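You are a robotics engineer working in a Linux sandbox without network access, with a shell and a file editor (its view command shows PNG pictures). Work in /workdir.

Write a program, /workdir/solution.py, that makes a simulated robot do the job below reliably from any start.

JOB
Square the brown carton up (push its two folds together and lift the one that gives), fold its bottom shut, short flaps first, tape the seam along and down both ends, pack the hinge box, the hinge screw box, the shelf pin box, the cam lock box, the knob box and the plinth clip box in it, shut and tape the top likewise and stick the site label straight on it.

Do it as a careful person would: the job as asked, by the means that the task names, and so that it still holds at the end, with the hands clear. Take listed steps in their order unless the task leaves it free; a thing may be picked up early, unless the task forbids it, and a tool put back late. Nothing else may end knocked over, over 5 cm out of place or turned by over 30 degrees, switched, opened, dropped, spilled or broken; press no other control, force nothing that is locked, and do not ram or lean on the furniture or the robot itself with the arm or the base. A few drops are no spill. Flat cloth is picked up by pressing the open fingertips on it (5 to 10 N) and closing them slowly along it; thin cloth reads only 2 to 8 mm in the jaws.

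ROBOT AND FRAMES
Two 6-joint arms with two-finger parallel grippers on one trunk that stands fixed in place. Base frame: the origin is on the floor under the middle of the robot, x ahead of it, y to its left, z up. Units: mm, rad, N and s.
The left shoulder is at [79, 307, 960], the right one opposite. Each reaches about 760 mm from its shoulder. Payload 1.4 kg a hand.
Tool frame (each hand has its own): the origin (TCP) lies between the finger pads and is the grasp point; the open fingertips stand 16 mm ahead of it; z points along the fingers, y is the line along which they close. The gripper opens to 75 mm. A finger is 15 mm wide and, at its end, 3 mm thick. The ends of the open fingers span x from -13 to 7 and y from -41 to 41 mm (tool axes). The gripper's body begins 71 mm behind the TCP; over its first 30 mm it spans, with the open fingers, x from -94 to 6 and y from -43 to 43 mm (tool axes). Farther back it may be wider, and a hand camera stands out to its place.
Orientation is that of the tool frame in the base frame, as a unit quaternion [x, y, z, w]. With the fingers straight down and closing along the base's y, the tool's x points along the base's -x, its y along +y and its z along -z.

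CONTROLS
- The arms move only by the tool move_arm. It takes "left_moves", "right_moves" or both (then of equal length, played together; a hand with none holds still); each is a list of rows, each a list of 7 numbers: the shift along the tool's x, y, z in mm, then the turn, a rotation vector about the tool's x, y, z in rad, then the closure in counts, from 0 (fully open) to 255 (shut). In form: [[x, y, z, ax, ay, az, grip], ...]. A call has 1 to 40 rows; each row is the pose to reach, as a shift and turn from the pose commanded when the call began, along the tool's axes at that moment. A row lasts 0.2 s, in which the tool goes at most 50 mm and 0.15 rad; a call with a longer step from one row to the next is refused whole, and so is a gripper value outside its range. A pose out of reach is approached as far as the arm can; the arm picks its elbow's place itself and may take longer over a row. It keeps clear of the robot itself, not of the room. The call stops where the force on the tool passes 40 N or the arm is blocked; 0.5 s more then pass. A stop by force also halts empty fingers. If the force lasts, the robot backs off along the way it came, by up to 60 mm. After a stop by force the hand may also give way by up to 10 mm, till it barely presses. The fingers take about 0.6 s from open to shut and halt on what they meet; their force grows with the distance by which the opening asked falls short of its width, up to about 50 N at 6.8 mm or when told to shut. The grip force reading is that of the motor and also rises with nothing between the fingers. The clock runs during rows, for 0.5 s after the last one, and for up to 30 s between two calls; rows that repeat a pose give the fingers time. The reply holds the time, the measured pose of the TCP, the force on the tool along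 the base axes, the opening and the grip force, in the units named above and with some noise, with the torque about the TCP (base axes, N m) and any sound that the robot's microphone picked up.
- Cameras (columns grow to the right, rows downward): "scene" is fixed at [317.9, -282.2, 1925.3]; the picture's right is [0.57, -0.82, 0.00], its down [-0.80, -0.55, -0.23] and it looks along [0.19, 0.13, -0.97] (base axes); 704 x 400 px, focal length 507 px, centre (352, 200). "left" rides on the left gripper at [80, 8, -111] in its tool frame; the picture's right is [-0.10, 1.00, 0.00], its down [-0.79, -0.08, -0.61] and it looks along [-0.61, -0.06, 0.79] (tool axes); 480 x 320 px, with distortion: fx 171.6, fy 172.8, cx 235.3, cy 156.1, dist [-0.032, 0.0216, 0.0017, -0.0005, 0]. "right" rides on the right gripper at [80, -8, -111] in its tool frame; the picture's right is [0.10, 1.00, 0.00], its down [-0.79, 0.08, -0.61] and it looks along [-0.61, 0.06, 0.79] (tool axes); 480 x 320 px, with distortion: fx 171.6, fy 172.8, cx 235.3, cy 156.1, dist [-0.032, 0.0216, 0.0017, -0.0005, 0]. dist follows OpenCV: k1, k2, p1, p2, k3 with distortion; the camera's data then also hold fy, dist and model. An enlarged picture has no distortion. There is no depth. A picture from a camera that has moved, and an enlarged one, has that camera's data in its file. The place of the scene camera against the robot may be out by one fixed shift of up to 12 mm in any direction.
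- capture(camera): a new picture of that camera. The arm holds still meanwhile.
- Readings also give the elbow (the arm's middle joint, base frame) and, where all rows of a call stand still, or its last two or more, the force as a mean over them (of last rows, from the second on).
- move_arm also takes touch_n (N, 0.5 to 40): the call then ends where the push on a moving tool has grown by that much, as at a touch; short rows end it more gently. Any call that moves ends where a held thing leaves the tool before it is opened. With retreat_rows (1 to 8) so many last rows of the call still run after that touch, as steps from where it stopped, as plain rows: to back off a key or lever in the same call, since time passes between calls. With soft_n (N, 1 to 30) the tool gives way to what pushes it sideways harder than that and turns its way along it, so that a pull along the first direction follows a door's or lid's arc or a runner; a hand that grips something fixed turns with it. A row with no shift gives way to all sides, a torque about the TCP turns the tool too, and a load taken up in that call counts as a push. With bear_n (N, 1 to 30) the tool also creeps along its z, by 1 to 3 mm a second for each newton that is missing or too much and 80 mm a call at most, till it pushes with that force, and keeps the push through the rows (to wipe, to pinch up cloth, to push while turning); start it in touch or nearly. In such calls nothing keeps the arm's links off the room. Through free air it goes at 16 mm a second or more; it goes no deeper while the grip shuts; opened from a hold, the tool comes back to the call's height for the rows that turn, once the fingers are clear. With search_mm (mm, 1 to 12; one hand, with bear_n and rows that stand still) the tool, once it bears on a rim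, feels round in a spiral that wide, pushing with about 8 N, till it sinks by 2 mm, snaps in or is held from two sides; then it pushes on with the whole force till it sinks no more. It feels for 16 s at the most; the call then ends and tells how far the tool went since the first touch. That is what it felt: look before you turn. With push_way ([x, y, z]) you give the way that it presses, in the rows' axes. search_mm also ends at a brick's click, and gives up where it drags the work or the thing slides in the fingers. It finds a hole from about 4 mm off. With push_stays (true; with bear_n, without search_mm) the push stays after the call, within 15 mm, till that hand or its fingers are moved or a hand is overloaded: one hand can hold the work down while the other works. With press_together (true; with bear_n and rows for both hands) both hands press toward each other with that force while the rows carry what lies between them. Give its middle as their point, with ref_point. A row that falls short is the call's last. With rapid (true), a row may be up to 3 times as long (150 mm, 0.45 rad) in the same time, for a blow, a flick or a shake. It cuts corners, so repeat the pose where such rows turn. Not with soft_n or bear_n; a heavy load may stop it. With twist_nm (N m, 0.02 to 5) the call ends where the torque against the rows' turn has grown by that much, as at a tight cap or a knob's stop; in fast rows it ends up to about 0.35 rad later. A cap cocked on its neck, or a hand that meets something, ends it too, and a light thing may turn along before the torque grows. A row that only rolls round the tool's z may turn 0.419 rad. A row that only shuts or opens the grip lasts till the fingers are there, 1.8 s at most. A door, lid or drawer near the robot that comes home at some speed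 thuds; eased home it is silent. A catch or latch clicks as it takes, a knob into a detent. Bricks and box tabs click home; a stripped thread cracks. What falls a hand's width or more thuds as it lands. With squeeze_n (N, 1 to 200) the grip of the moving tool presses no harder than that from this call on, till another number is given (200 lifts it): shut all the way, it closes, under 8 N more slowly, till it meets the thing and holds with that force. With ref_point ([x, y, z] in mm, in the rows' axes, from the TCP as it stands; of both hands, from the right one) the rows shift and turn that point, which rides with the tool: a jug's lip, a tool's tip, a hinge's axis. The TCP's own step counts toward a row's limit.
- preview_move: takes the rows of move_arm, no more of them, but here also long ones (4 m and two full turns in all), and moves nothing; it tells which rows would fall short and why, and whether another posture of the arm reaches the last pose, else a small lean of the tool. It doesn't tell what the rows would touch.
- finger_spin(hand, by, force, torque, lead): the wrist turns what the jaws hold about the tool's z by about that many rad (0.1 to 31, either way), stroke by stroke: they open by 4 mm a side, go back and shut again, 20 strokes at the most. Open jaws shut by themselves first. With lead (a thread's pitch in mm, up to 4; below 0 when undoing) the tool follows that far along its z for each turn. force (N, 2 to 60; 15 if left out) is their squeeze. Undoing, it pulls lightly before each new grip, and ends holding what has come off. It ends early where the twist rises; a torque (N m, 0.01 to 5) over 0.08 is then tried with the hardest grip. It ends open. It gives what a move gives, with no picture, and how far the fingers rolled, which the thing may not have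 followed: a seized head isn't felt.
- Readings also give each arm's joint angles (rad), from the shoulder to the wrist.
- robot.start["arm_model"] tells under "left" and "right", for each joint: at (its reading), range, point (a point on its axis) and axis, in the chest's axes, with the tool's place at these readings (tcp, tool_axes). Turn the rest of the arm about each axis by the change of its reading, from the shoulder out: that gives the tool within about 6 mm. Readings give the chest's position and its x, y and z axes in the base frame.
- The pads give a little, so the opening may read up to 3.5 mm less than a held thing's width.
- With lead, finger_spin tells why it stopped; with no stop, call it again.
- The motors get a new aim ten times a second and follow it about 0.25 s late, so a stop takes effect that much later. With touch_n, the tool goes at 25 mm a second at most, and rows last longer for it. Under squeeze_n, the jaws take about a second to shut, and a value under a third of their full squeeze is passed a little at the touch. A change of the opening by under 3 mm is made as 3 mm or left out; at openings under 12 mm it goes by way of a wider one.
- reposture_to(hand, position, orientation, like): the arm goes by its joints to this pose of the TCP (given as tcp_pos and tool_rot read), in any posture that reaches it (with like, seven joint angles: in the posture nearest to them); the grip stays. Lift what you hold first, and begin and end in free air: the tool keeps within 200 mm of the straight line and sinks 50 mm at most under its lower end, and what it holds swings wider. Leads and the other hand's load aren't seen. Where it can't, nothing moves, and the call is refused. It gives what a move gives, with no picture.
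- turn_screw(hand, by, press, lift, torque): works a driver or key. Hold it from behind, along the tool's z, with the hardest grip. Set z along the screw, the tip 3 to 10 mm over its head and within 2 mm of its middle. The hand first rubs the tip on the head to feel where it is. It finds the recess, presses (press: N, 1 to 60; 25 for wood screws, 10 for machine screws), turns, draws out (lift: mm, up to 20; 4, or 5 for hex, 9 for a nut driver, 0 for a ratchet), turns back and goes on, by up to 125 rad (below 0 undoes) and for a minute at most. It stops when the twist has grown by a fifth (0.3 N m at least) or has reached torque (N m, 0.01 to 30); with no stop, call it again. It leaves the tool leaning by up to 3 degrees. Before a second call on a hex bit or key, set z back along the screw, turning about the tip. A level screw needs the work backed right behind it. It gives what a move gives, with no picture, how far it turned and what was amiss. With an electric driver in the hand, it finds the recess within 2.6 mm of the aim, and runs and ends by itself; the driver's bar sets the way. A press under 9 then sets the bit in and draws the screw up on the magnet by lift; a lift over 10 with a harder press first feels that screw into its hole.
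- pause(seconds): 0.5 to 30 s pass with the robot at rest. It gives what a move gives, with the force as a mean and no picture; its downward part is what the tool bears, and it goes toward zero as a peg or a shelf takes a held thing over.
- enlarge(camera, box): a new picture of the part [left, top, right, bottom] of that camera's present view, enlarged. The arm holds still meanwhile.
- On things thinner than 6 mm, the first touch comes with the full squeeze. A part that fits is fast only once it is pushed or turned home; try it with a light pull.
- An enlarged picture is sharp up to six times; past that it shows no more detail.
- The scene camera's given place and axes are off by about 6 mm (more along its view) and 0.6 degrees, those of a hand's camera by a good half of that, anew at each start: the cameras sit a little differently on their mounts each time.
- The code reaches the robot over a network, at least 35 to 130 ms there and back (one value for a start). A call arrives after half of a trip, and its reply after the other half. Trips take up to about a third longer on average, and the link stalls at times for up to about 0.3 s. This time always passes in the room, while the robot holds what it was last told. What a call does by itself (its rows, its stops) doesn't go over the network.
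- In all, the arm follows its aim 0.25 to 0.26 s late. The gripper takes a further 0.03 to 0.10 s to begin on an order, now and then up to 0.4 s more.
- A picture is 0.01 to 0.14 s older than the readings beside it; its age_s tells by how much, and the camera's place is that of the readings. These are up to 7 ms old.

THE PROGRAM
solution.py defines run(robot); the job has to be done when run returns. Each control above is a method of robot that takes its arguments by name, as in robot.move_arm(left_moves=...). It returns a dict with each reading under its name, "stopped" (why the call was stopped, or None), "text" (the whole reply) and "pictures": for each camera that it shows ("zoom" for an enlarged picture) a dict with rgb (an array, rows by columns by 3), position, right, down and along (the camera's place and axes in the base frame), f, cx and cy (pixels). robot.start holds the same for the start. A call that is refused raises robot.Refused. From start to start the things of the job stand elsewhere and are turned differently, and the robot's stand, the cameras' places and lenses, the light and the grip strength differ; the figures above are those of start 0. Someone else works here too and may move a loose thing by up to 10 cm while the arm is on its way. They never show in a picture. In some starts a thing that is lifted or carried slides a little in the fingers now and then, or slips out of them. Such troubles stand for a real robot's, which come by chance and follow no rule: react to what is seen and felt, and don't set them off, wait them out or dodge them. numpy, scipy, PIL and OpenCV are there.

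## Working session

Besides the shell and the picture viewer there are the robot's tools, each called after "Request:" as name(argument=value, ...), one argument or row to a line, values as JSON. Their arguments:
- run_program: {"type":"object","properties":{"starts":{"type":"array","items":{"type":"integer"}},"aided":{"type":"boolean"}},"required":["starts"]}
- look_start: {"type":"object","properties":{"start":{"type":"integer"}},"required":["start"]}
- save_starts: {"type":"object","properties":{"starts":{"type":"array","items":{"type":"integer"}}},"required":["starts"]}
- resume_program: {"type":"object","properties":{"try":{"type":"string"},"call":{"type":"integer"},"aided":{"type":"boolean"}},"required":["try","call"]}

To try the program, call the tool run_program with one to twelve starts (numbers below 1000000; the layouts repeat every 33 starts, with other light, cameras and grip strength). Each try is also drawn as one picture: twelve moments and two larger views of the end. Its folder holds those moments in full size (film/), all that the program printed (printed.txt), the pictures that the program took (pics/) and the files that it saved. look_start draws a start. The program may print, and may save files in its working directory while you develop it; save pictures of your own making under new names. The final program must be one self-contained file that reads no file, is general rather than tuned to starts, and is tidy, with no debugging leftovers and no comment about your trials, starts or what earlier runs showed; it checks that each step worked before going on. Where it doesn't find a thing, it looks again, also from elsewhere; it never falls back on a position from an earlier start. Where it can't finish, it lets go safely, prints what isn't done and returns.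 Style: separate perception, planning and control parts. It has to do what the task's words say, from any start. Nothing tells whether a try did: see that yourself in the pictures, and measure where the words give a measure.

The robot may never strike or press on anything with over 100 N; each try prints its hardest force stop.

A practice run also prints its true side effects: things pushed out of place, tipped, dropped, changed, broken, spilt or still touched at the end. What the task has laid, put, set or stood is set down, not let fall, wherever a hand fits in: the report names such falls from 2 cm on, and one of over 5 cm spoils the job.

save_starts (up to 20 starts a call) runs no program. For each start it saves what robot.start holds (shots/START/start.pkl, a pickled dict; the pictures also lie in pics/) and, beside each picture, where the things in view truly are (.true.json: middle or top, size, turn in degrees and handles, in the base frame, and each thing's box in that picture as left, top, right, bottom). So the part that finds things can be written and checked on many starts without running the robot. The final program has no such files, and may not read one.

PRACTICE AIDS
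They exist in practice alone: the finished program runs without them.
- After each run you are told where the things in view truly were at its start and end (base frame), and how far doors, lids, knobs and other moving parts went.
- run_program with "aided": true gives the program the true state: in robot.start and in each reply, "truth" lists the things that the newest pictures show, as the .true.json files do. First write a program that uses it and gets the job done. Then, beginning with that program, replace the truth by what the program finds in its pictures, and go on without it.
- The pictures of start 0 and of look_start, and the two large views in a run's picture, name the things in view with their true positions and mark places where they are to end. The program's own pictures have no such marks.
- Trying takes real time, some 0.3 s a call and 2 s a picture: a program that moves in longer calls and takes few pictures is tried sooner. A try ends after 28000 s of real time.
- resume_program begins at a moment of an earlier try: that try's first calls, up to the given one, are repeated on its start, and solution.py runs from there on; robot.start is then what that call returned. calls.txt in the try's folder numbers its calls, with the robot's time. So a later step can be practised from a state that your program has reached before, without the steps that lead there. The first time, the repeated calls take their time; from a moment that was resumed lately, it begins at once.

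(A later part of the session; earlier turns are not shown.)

View /tmp/m.png

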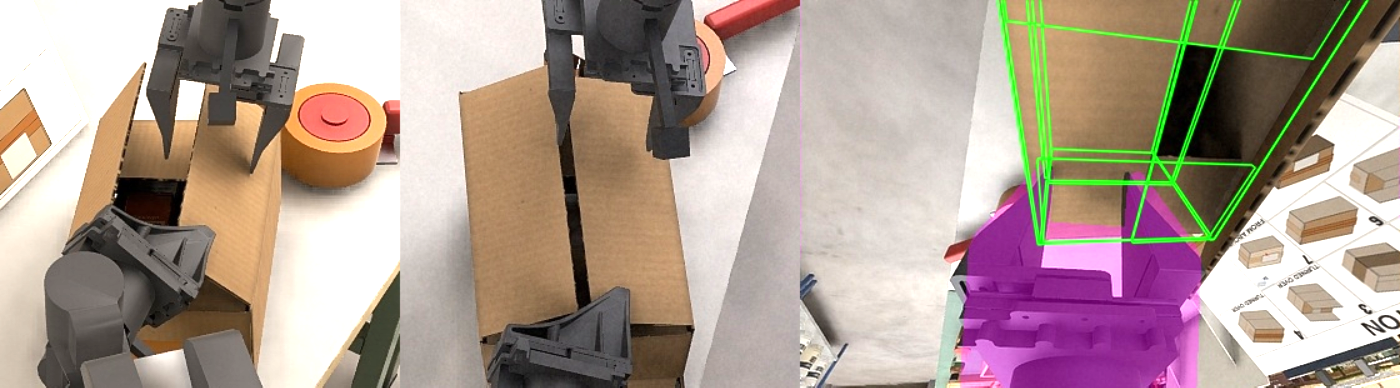

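```bash
cd /workdir && wc -l dev/*.py
```

```text
   129 dev/a_geometry.py
   138 dev/b_arm.py
    10 dev/build.py
   157 dev/c_space.py
   218 dev/d_vision.py
   114 dev/devtools.py
    36 dev/dry.py
   377 dev/e_things.py
     9 dev/ed.py
    94 dev/f_calibration.py
   541 dev/g_moves.py
   252 dev/h_planner.py
   176 dev/m_rig.py
    29 dev/mklay.py
   182 dev/n_lookout.py
    41 dev/off.py
    13 dev/p1.py
    19 dev/p2.py
    10 dev/p3.py
   489 dev/p_skills.py
    15 dev/q1.py
    13 dev/q2.py
    18 dev/q3.py
    20 dev/q4.py
     8 dev/q5.py
    37 dev/s1.py
    18 dev/t.py
    20 dev/t2.py
    31 dev/t3.py
    18 dev/t4.py
    14 dev/t5.py
    84 dev/z_job.py
  3330 total
```

```bash
cd /workdir/dev && cat p_skills.py z_job.py
```

```text
# ======================================================================================
# Control: the steps of the job
# ======================================================================================

class Skill:
    """What all steps of the job have in common."""

    def __init__(self, job):
        self.job, self.rig, self.world, self.eyes, self.planner = job, job.rig, job.world, job.eyes, job.planner
        self.carton, self.gun, self.left, self.right = job.world.carton, job.world.gun, job.rig.left, job.rig.right

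    def approach(self, thing, *manoeuvres, among_boxes=False):
        """Go to where the manoeuvres begin, look at the thing once more and shift them to match."""
        before, middle = thing.place, thing.corners().mean(0)
        log('plan', *map(dm, manoeuvres))  # dev
        if min(manoeuvre.ease for manoeuvre in manoeuvres) < 0:
            raise Trouble(f"the hands have no room to work on the {thing.name}")
        first, second = (self.rig.hands[side] for side in (manoeuvres[0].side, other(manoeuvres[0].side)))
        if not second.busy:
            self.eyes.give_way(second, middle, manoeuvres[0].balls(first.arm))
        for manoeuvre in manoeuvres:
            self.rig.travel(self.rig.hands[manoeuvre.side], manoeuvre.outline()[0], self.world.blocks())
        stood = [hand.aim for hand in self.rig.hands.values()]
        self.eyes.find(thing)
        shift, angle = before.gap(thing.place)
        if shift > 12 or angle > 6 * DEG or stood != [hand.aim for hand in self.rig.hands.values()]:
            raise Trouble(f"the {thing.name} is not where it was")
        if among_boxes and self.eyes.boxes_moved():
            raise Trouble("a box is not where it was")
        return [each.varied(frame=thing.place @ before.inv() @ each.frame) for each in manoeuvres]

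    def together(self, plans, speed, steps_of):
        self.rig.move(speed, settle=2, **{plan.side: steps_of(plan) for plan in plans})

    def look_at_carton(self, spread_doubt=1.0, flap_doubt=3.0, **expected):
        """Locate the carton, whose spread and flaps may differ by so many degrees from what is expected."""
        vars(self.carton).update(expected, doubt=np.append(spread_doubt, np.broadcast_to(flap_doubt, 4)) * DEG)
        self.eyes.find(self.carton)
        self.carton.doubt = np.minimum(self.carton.doubt, 3 * DEG)
        carton_truth()  # dev

    def pinch(self, hand, step, squeeze, way_back):
        """Shut the fingers on a flap."""
        self.rig.move(20, settle=4, squeeze_n=squeeze, **{hand.side: step})
        if not 1.5 < hand.gap < 7:
            self.rig.move(100, **{hand.side: [40.0, 40.0, *way_back]})
            raise Trouble("the fingers missed the flap")

    def pick(self, thing, grasp, up):
        """Take hold of a thing and lift it; returns the grasp as it was made."""
        grasp, = self.approach(thing, grasp)
        hand = self.rig.hands[grasp.side]
        self.rig.move(100, settle=1, **{hand.side: grasp.at(0, grasp.opening)})
        self.rig.move(15, settle=4, squeeze_n=thing.SQUEEZE, **{hand.side: grasp.at(0, SHUT)})
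        if not hand.holds(thing):
            self.rig.move(**{hand.side: [grasp.opening] * 3 + grasp.outline()[:1]})
            raise Trouble(f"the fingers did not close on the {thing.name} as they should")
        thing.taken_from, thing.loose = thing.home, False
        hand.take(thing, grasp)
        self.rig.move(70, **{hand.side: grasp.at(up, SHUT)})
        st('lifted', [hand.side])  # dev
        if not hand.holds(thing):
            raise Trouble(f"the {thing.name} slipped out of the fingers")
        return grasp

    def put(self, thing, grasp):
        """From above the grasp's frame: set the thing down there, rise and see that it lies there."""
        hand = self.rig.hands[grasp.side]
        self.rig.move(70, settle=2, **{hand.side: grasp.at(-1, SHUT)})
        hand.set_free()
        thing.loose, thing.place = True, grasp.frame
        self.rig.move(**{hand.side: [grasp.at(0, SHUT), *[grasp.opening] * 3, grasp.outline()[0]]})
        self.eyes.find(thing)

    def bring(self, thing, grasp):
        self.rig.travel(self.rig.hands[grasp.side], grasp.at(grasp.rise, SHUT), self.world.blocks())
        self.put(thing, grasp)

    def recover(self, hands):
        """After a trouble: stop pushing, back off, and put what is still held back where it was taken."""
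        for hand in hands:
            if hand.thing and not hand.holds(hand.thing):
                hand.thing.loose, hand.thing.place = True, hand.place_of_load(self.world.height)
                hand.set_free()
        self.rig.stop_pushing(hands)
        for hand in hands:
            if not hand.thing:
                self.rig.let_go(hand)
        for hand in hands * 2:
            if hand.thing:
                with contextlib.suppress(Trouble):
                    self.bring(hand.thing, hand.grasp)

    def give_up(self):
        """Let go of everything; what can't be put back is lowered till it rests on something."""
        self.recover([self.left, self.right])
        for hand in self.left, self.right:
            if hand.thing:
                with contextlib.suppress(Trouble):
                    drop = hand.at.p[2] - self.world.height - 25
                    self.rig.move(25, touch_n=12, **{hand.side: hand.at.moved(-EZ * drop)})
                self.rig.let_go(hand)


class Squarer(Skill):
    """Opens the flat carton into a square tube."""

    def __init__(self, job):
        super().__init__(job)
        self.height, self.push, self.good_enough = 8.5, 18.0, Planner.GOOD

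    def square(self):
        while self.carton.spread < Carton.STILL_FLAT and self.make_room():
            pass
        anchor, fork, _ = self.planner.squaring()
        fork, anchor = self.approach(self.carton, fork, anchor, among_boxes=True)
        self.rig.move(80, left=anchor.landing(), right=fork.entry())
        if self.carton.spread < Carton.STILL_FLAT:
            self.pop(anchor, fork)
        self.overbend(anchor, fork)
        self.look_at_carton(15)
        if self.carton.spread < 82 * DEG:
            raise Trouble("the carton springs back")

    def make_room(self):
        """Move the gun and the flat carton if the hands need it; True if the carton should be judged again."""
        gun_place, carton_place = self.planner.making_room(self.good_enough)
        if gun_place:
            self.job.taper.lay_gun(gun_place)
        if carton_place:
            self.slide(carton_place)
        self.good_enough /= 3
        return carton_place and self.good_enough > 0.04

    def slide(self, goal):
        plans = self.approach(self.carton, *self.planner.sliding(goal))
        self.together(plans, 60, lambda plan: [plan.at(0, 0), plan.at(0, 0, 6)])
        self.together(plans, 60, lambda plan: [plan.at(0, 0, 6, 1.7), plan.at(1, 0, 6, 2.3)])
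        self.together(plans, 60, lambda plan: [plan.at(1, 0, 6), plan.at(1, 0), plan.at(1, 50)])
        self.look_at_carton(1, 0.5, place=goal)

    def bend(self, anchor, fork, spreads, **state):
        pushes = [max(0.0, fork.force(spread)[0] - 1.5) for spread in spreads]
        self.rig.move(80, settle=2, left=[anchor.at(0, 0, push, 8, **state) for push in pushes],
                      right=[fork.on(spread, shifted=state.get("shifted", 0), down=1) for spread in spreads])

    def pop(self, anchor, fork):
        """Push the two folds together and lift the right one; what is felt sets the next attempt."""
        _, y, z = self.meet_fold(fork)
        self.rig.move(60, left=anchor.at(0, 0, 7, 9), right=fork.at(y, z, 9))
        flat = self.span()
        log('   flat', flat, fork.frame.inv() @ self.right.at @ Fork.PAD_END, fork.frame.inv() @ self.left.at @ TIP_CORNER)  # dev
        if flat > 385:
            self.rig.move(60, settle=5, left=[anchor.at(0, 0, push - 1, 10) for push in (9, self.push)],
                          right=[fork.at(y, z + 24, push, 0.5 - push / 18) for push in (9, self.push)])
        if self.span() < 380:
            self.height -= 1.5
            raise Trouble("a finger slipped over the fold")
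        self.bend(anchor, fork, (20, 28, 36, 45))
        log('   span', flat - self.span())  # dev
        if not 7 < flat - self.span() < 32:
            self.height, self.push = self.height + 0.9, min(self.push + 4, 26)
            raise Trouble("the carton did not open")
        vars(self.carton).update(vars(self.carton.opened(40 * DEG, 0)))

    def span(self):
        return np.linalg.norm(self.right.at @ Fork.PAD_END - self.left.at @ TIP_CORNER)

    def meet_fold(self, fork):
        """Feel for the table, then bring the fingertip against the end of the fold; returns where it is."""
        def tip_after(*points):
            self.rig.move(40, settle=2, right=[fork.at(*point) for point in points])
            return fork.frame.inv() @ self.right.at @ Fork.PAD_END

        wanted = tip_after((-306, 8), (-306, -3, 0, -3))[2] + self.height
        aimed = 2 * wanted - tip_after((-306, wanted), (-297, wanted))[2]
        return tip_after((-280, aimed))

    def overbend(self, anchor, fork):
        """Bend the walls well past square, since they spring back."""
        spread = max(75.0, self.carton.spread / DEG)
        self.bend(anchor, fork, np.linspace(self.carton.spread / DEG, spread, 5))
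        fork = fork.seated(self.right.at, spread)
        vars(self.carton).update(vars(self.carton.opened(88 * DEG, fork.shift)))
        self.rig.move(60, left=anchor.shifting(), right=[fork.on(spread, 0.8, share, down=1) for share in (0, 0, 0.8, 1, 1)])
        self.bend(anchor, fork, (90, 100, 108), shifted=1, clear=1)
        fork = fork.seated(self.right.at, 108)
        self.rig.move(150, left=[anchor.at(0, 0, 0, 5, 1, 1), *anchor.leaving()], right=fork.on(108, 0.4, 1, down=6))
        self.rig.move(80, settle=30, right=[fork.on(each, 0.4, 1, down=5) for each in (115, 123, 131, 139)])
        self.rig.move(80, right=[fork.on(each, 0, 1, off) for each, off in ((135, 0), (120, 0), (105, 2), (90, 8), (85, 50))])


class Turner(Skill):
    """Stands the carton up and lays it down."""

    def stand_up(self):
        if not self.carton.lying:
            return
        plan, = self.approach(self.carton, self.planner.standing_up(self.carton), among_boxes=True)
        self.rig.move(100, right=plan.entry() + plan.hooking())
        self.pinch(self.right, plan.pinch(), 25, plan.hooking()[::-1] + plan.entry()[::-1])
        self.expect(self.carton.supposed(lying=False, place=plan.goal.stepped(StandUp.LANDING)))
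        self.rig.move(120, settle=3, right=plan.carrying())
        self.rig.move(35, settle=2, right=plan.tipping())
        self.rig.move(80, right=plan.leaving())
        self.look_at_carton(8, 10)
        if self.carton.lying:
            raise Trouble("the carton did not stand up")

    def lay_down(self):
        if self.carton.lying:
            return
        plans = self.approach(self.carton, *self.planner.laying_down(), among_boxes=True)
        self.together(plans, 40, lambda plan: [plan.at(0, 0, off=12), plan.at(0, 0, off=-2), plan.at(0, 0, push=6)])
        self.expect(self.carton.laid_down(plans[0].goal))
        self.together(plans, 100, lambda plan: plan.lifting(6))
        st('hang'); peek()  # dev
        self.together(plans, 80, lambda plan: plan.lowering(6))
        self.together(plans, 80, lambda plan: [plan.at(1, 90), plan.at(1, 90, off=40)])
        self.look_at_carton(2, 5)
        if not self.carton.lying:
            raise Trouble("the carton did not lie down")

    def expect(self, state):
        """The carton should get into this state, but it may stay as it is."""
        vars(self.carton).update(vars(state), other_states=(self.carton.supposed(),))

    def straighten(self):
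        """Draw the standing carton back to its work place if it has strayed from there."""
        drag = self.planner.dragging()
        if drag and drag.ease > 0.2:
            drag, = self.approach(self.carton, drag)
            self.rig.move(100, right=drag.at(0, 0, 45))
            self.pinch(self.right, drag.at(0, 0, SHUT), 35, drag.outline()[:1])
            self.rig.move(40, 0.2, settle=2, right=drag.at(1, 0, SHUT))
            self.rig.move(120, right=[45.0, 45.0, drag.at(1, 60, 45)])
            self.look_at_carton(3, 5)


class Folder(Skill):
    """Folds the flaps of the end that faces up, the short ones first."""

    def look_again(self):
        """After a trouble, long flaps that nothing holds have sprung up, and any flap may be partly bent."""
        doubt = vec(6, 20, 20, 15, 15) * DEG
        sprung = np.minimum(self.carton.flaps, vec(90, 90, 48, 48) * DEG)
        vars(self.carton).update(doubt=doubt, other_states=(self.carton.supposed(flaps=sprung, doubt=doubt),))
        self.eyes.find(self.carton)
        self.carton.doubt = np.minimum(doubt, 3 * DEG)

    def plan(self, kind, flap, **given):
        return self.planner.suit(kind(self.carton.crease(flap), **given), self.carton)

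    def bend_short_flaps(self):
        right, left = self.approach(self.carton, self.plan(RightFlap, Carton.RIGHT), self.plan(LeftFlap, Carton.LEFT))
        straddle = self.plan(Straddle, Carton.RIGHT, inward=1)
        log('plan', dm(straddle))  # dev
        self.rig.move(100, left=left.backing(), right=right.entry())
        self.pinch(self.right, right.on(0, 0, SHUT), 25, right.entry()[:1])
        self.rig.move(60, 0.4, right=right.bending())
        self.rig.move(60, settle=3, right=right.pushing())
        st('right flap'); peek()  # dev
        self.rig.move(80, right=[*right.leaving(), *straddle.entry(), straddle.bracing()])
        st('braced'); peek()  # dev
        self.rig.move(100, left=left.rising())
        rows = left.folding()
        self.rig.move(60, settle=3, left=[left.at(*row) for row in rows], right=[straddle.bracing(row[2]) for row in rows])
        st('left flap'); peek()  # dev
        self.rig.move(100, left=left.leaving(), right=straddle.bracing())
        if not self.carton.other_end_shut:
            self.rig.move(30, settle=5, right=[straddle.at(*row) for row in Straddle.SQUEEZING[3:]])
            st('squeezed', ['right']); peek()  # dev
        self.rig.move(100, right=[straddle.at(*row) for row in Straddle.LEAVING])
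        self.carton.flaps = vec(64, 64 if self.carton.other_end_shut else 82, 0, 0) * DEG
        self.look_at_carton(4, (10, 10, 3, 3))

    def tuck_left_flap(self):
        """Overbend the left flap so that it stays down by itself."""
        straddle, = self.approach(self.carton, self.plan(Straddle, Carton.LEFT, inward=-1))
        self.rig.move(80, right=[straddle.at(*row) for row in Straddle.SQUEEZING[:3]])
        st('straddle', ['right']); peek()  # dev
        self.rig.move(30, settle=5, right=[straddle.at(*row) for row in Straddle.SQUEEZING[3:]])
        st('squeezed', ['right']); peek()  # dev
        self.rig.move(100, right=[straddle.at(*row) for row in Straddle.LEAVING])
        self.carton.flaps[Carton.LEFT] = 82 * DEG
        self.look_at_carton(4, (10, 3, 3, 3))

    def long_flap(self, which, end):
        inward = 1 if which == Carton.NEAR else -1
        return self.plan(LongFlap, which, inward=inward, start=self.carton.flaps[which] / DEG, end=end)

    def crease_far_flap(self):
        """Where the right flap can't be overbent, the right hand keeps it down till the far flap reaches over it."""
        if self.carton.other_end_shut:
            hold, flap = self.approach(self.carton, self.plan(HoldDown, Carton.RIGHT), self.long_flap(Carton.FAR, 38))
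            self.take_flap(flap)
            self.rig.move(60, settle=1, right=[hold.at(35), hold.at(0, 4)])
            self.rig.move(80, left=[flap.at(angle, down=10) for angle in np.linspace(flap.start, 45, 4)])
            st('far 45'); peek()  # dev
            self.rig.move(100, right=[hold.at(0), hold.at(100)])
            self.finish_crease(flap, 45)
        else:
            self.eyes.watch(self.right, self.carton.top().p)
            flap, = self.approach(self.carton, self.long_flap(Carton.FAR, 38))
            self.take_flap(flap)
            self.finish_crease(flap, flap.start)

    def take_flap(self, flap):
        self.rig.move(100, left=flap.at(flap.start, 40))
        self.pinch(self.left, flap.at(flap.start), 35, flap.outline()[:1])
        self.rig.move(80, left=flap.at(flap.start, down=10))

    def finish_crease(self, flap, angle):
        self.rig.move(80, settle=3, left=[flap.at(each, down=10) for each in np.linspace(angle, 80, 7)])
        st('80', ['left']); peek()  # dev
        self.rig.move(80, left=[flap.at(each, down=down) for each, down in ((70, 8), (60, 5), (50, 2), (40, 0))])
        self.rig.move(100, left=[20.0, 20.0, flap.outline()[-1]])
        self.carton.flaps[[Carton.RIGHT, Carton.FAR]] = 84 * DEG, 40 * DEG
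        self.look_at_carton(3, (3, 3, 10, 10))

    def shut(self):
        """Bring both long flaps down; the left hand stays pressing them."""
        if self.carton.flaps[2:].min() > 72 * DEG:
            press, = self.approach(self.carton, Press(self.carton.top()))
            self.rig.move(100, settle=1, left=[press.at(0), press.at(0, 19)])
        else:
            clasp, press = self.clasp(), Press(self.carton.top())
            self.rig.travel(self.left, press.at(40), self.world.blocks())
            self.rig.move(100, settle=1, left=[press.at(0), press.at(0, 19)],
                          right=[clasp.at(0, force, 45) for force in (19, 0)])
            self.rig.move(right=clasp.at(60, 0, 45))
        self.left.busy, self.right.busy = True, False
        st('pressed', ['left']); peek()  # dev
        if abs((press.frame.inv() @ self.left.at @ TIP_CORNER)[2] - 2) > 12:
            raise Trouble("the long flaps do not lie flat")

    def clasp(self):
        """The left hand folds the near flap, and the right hand takes both long flaps over and holds them flat."""
        clasp = self.planner.suit(Clasp(self.carton.top()), self.carton)
        clasp, flap = self.approach(self.carton, clasp, self.long_flap(Carton.NEAR, 72))
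        self.take_flap(flap)
        self.rig.move(80, left=[flap.at(each, down=10) for each in np.linspace(flap.start, flap.end, 7)])
        self.carton.flaps[Carton.NEAR] = 40 * DEG
        self.rig.move(60, settle=2, right=[clasp.at(*row) for row in ((48, 0), (32, 6), (17, 8))])
        st('clasp'); peek()  # dev
        self.rig.move(100, left=[flap.at(flap.end), 20.0, flap.outline()[-1]], right=clasp.at(17, 14))
        self.rig.move(60, settle=1, right=clasp.at(0, 19, 45))
        st('flat')  # dev
        self.right.busy = True
        self.look_at_carton(3, 2, flaps=np.full(4, math.pi / 2))
        return clasp


class Taper(Skill):
    """Handles the tape gun."""

    def lay_gun(self, goal):
        carry = self.pick(self.gun, self.planner.carrying_gun(goal), 18).varied(frame=goal)
        self.rig.move(80, right=carry.at(18, SHUT))
        self.put(self.gun, carry)

    def park_gun(self):
        self.lay_gun(self.planner.gun_parking())

    def return_gun(self):
        self.lay_gun(self.planner.gun_return())
        shift, angle = self.gun.place.gap(self.gun.home)
        if shift > 38 or angle > 22 * DEG:
            raise Trouble("the tape gun does not lie as it was found")

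    def lift_gun(self):
        return self.pick(self.gun, self.planner.holding_gun(self.gun.place), GunHold.rise)

    def tape(self):
        hold = self.job.persist(self.lift_gun, self.gun)
        stroke, = self.approach(self.carton, self.planner.suit(Stroke(self.carton.top(), grasp=hold.grasp()), self.carton))
        self.stroke(stroke, self.planner.suit(Steady(stroke.frame), self.carton, balls=stroke.balls(self.right.arm)))
        self.left.busy = False
        self.bring(self.gun, hold)
        self.look_at_carton(3, 0.1, flaps=np.full(4, math.pi / 2))
        for face in (*SIDES, "top"):
            if self.eyes.tape_on(face) is False:
                raise Trouble(f"tape is missing on the carton's {face} face")

    def stroke(self, stroke, steady):
        log('plan', dm(steady))  # dev
        stroke = self.roll(stroke, (), Stroke.RISING, EY * Stroke.WALL_PUSH)
        stroke = self.roll(stroke, Stroke.FIRST_CORNER, Stroke.FIRST_HALF, -EZ * Stroke.TOP_PUSH)
        self.rig.move(120, settle=1, left=steady.entry())
        stroke = self.roll(stroke, None, Stroke.SECOND_HALF, -EZ * Stroke.TOP_PUSH)
        stroke = self.roll(stroke, Stroke.LAST_CORNER, Stroke.SINKING, -EY * Stroke.WALL_PUSH)
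        self.rig.move(60, right=[stroke.at(*row) for row in Stroke.CUTTING])
        self.rig.move(100, right=[stroke.at(*row) for row in Stroke.LEAVING])
        self.rig.move(120, left=[steady.at(0), steady.at(60)])

    def roll(self, stroke, lead, rows, force):
        """Go by the lead, if there is one, to a face and roll along it, trimming the aim of the soft arm.

        Returns the stroke shifted to where the face was felt.
        """
        way, trim = force / np.linalg.norm(force), np.zeros(3)
        if lead is not None:
            self.rig.move(60, right=[self.right.at, *(stroke.at(*row) for row in (*lead, rows[0]))])
        for row in rows:
            self.rig.move(60, right=stroke.at(*row, force, trim))
            error = stroke.roller(self.right.at) - (0, *row[:2])
            log('   roller', row, I(error), 'trim', I(trim), 'push', stroke.frame.R.T @ self.right.push(stroke.grasp.inv() @ Gun.ROLLER))  # dev
            stroke = stroke.varied(frame=stroke.frame.stepped(way * np.clip(error @ way, -8, 4)))
            trim = trim - 0.5 * (error - way * (error @ way))
        return stroke


class Packer(Skill):
    """Puts the boxes into the carton."""

    def pack(self):
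        for _ in range(4 * len(self.world.boxes)):
            if not self.world.loose_boxes():
                return
            self.job.persist(self.pack_next, self.eyes.boxes_moved)
        raise Trouble("a box cannot be brought within the right hand's reach")

    def pack_next(self):
        """Stow the next box, or bring it to a place from which it can be stowed."""
        grasp, *laying = self.planner.next_box()
        if laying:
            hand, idle = self.rig.hands[grasp.side], self.rig.hands[other(grasp.side)]
            self.eyes.give_way(idle, laying[0].frame.p, np.vstack([each.balls(hand.arm) for each in (grasp, *laying)]))
            self.pick(grasp.box, grasp, grasp.rise)
            self.bring(grasp.box, *laying)
        else:
            self.stow(self.pick(grasp.box, grasp, grasp.rise))

    def stow(self, grasp):
        box, opening = grasp.box, grasp.box.width + 6
        stow, = self.job.persist(lambda: self.approach(self.carton, self.planner.stowing(grasp)))
        self.rig.move(120, right=stow.at(45, SHUT))
        self.rig.move(50, settle=1, right=stow.at(-3, SHUT))
        st('down', ['right']); log('   off', stow.frame.R.T @ (self.right.at.p - stow.at(0, SHUT).pose.p))  # dev
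        if not self.right.holds(box) or self.right.at.gap(stow.at(0, SHUT).pose)[0] > 16:
            self.rig.move(120, right=[stow.at(45, SHUT), stow.above(SHUT)])
            raise Trouble(f"the {box.name} did not get down to its place in the carton")
        self.right.set_free()
        box.place = stow.frame @ stow.slot
        self.carton.contents += (box,)
        self.rig.move(120, right=[stow.at(0, SHUT), *[opening] * 3, stow.at(45, opening), stow.above(opening)])
        view = self.eyes.view("right"); cv2.imwrite(f'peek_{self.rig.robot.n:04d}.jpg', overlay(view, self.carton.contents)); t = self.rig.robot.truth.get(box.name)  # dev
        log('   missing', box.missing_from(view), 'slot', I(box.place.p), round(box.place.yaw / DEG), t and (t['centre'], t['yaw'], t.get('tilt')))  # dev


class Labeller(Skill):
    """Sticks the label on the shut carton."""

    def stick(self):
        label = self.world.label
        if not label.loose:
            return
        grasp, laying = self.planner.labelling()
        hand = self.rig.hands[grasp.side]
        self.pick(label, grasp, grasp.rise)
        laying = self.lined_up(*self.approach(self.carton, laying))
        self.rig.move(40, settle=1, **{hand.side: [laying.outline()[0], *laying.lowering()]})
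        hand.set_free()
        st('laid', [hand.side]); peek(laying.frame.p + (0, 0, 75), 100)  # dev
        self.rig.move(40, **{hand.side: [12.0] * 3 + laying.leaving()})

    def lined_up(self, laying):
        """The manoeuvre, shifted and turned by as much as the label is seen to hang off its course."""
        self.rig.hands[laying.side].load = Load()
        expected = laying.frame.stepped(laying.hover())
        hanging = self.world.label.hanging(expected, laying.pitch)
        self.eyes.find(hanging)
        self.world.label.place = laying.frame
        return laying.varied(frame=expected @ hanging.place.inv() @ laying.frame)

    def smooth(self):
        label = self.world.label
        self.eyes.find(label)
        wipe, = self.approach(self.carton, self.planner.wiping())
        self.rig.move(90, left=[*wipe.strokes(), wipe.at(-120, 0, 60)])
        self.eyes.find(self.carton)
        self.eyes.find(label)
        corners = self.carton.top().inv() @ label.corners()
        askew = abs(wrap(label.place.yaw - self.carton.place.yaw - math.pi / 2, math.pi))
        log('   label', I(corners.mean(0)), askew / DEG, {k: v for k, v in self.rig.robot.truth.get('site label', {}).items() if k != 'box'})  # dev
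        if askew > 5 * DEG or np.any(np.abs(corners[:, :2]) > (Carton.HALF_WIDTH + 2, Carton.HALF_LENGTH)):
            print(f"Not done well: the label is {askew / DEG:.0f} degrees askew or reaches over an edge.")


# ======================================================================================
# The job
# ======================================================================================

class Job:
    """Does the steps in their order, each until it has worked."""

    def __init__(self, robot):
        self.rig, self.world = Rig(robot), World()
        self.eyes = Lookout(self.rig, self.world)
        self.planner = Planner({side: hand.arm for side, hand in self.rig.hands.items()}, self.world)
        self.equip()

    def equip(self):
        self.squarer, self.turner, self.taper = Squarer(self), Turner(self), Taper(self)
        self.folder, self.packer, self.labeller = Folder(self), Packer(self), Labeller(self)

    def persist(self, step, look_again=None, attempts=4):
        """Do a step; after a trouble let go, look again and have another go."""
        hands = [hand for hand in self.rig.hands.values() if not hand.busy]
        for left in reversed(range(attempts)):
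            try:
                return step()
            except Trouble as trouble:
                log('TROUBLE', self.rig.robot.n, trouble); peek()  # dev
                Skill(self).recover(hands)
                if not left or any(hand.thing and not hand.holds(hand.thing) for hand in self.rig.hands.values()):
                    raise
                print(f"Trying again, since {trouble}.")
                if look_again:
                    look_again()

    def seal(self):
        self.folder.shut()
        self.taper.tape()

    def withdraw(self):
        for hand in self.rig.hands.values():
            self.eyes.step_aside(hand)

    def steps(self):
        """For each step: what it is for, the step, how to look again after a trouble, and how often to try."""
        turner, folder, taper = self.turner, self.folder, self.taper
        carton, gun, label = (functools.partial(self.eyes.find, thing)
                              for thing in (self.world.carton, self.world.gun, self.world.label))

        def closing(end):
            steps = turner.straighten, folder.bend_short_flaps, folder.tuck_left_flap, folder.crease_far_flap
            return [*((f"fold the {end}", step, folder.look_again, 3) for step in (*steps, turner.straighten)),
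                    (f"tape the {end}", self.seal, folder.look_again, 4)]

        return [("find the things", self.eyes.survey, None, 2),
                ("square the carton up", self.squarer.square, carton, 7),
                ("stand the carton up", turner.stand_up, carton, 4),
                ("lay the tape gun ready", taper.park_gun, gun, 4),
                *closing("bottom"),
                *(("turn the carton over", step, carton, 4) for step in (turner.lay_down, turner.stand_up, turner.straighten)),
                ("pack the boxes", self.packer.pack, None, 1),
                *closing("top"),
                ("put the tape gun back", taper.return_gun, gun, 4),
                ("stick the label on", self.labeller.stick, label, 3),
                ("smooth the label down", self.labeller.smooth, carton, 3),
                ("take the hands away", self.withdraw, None, 2)]

    def run(self):
        steps = self.steps()
        for done, (_, *step) in enumerate(steps):
            if not dev_step(self, done, step[0]): continue  # dev
            try:
                self.persist(*step)
            except Exception as trouble:
                log('GAVE UP', self.rig.robot.n, trouble if isinstance(trouble, Trouble) else traceback.format_exc())  # dev
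                Skill(self).give_up()
                undone = dict.fromkeys(purpose for purpose, *_ in steps[done:])
                print(f"Stopped, since {trouble}. Not done: {', '.join(undone)}.")
                return
        print("The carton is packed, taped and labelled.")


def run(robot):
    return begin(robot).run()  # dev
    Job(robot).run()
```

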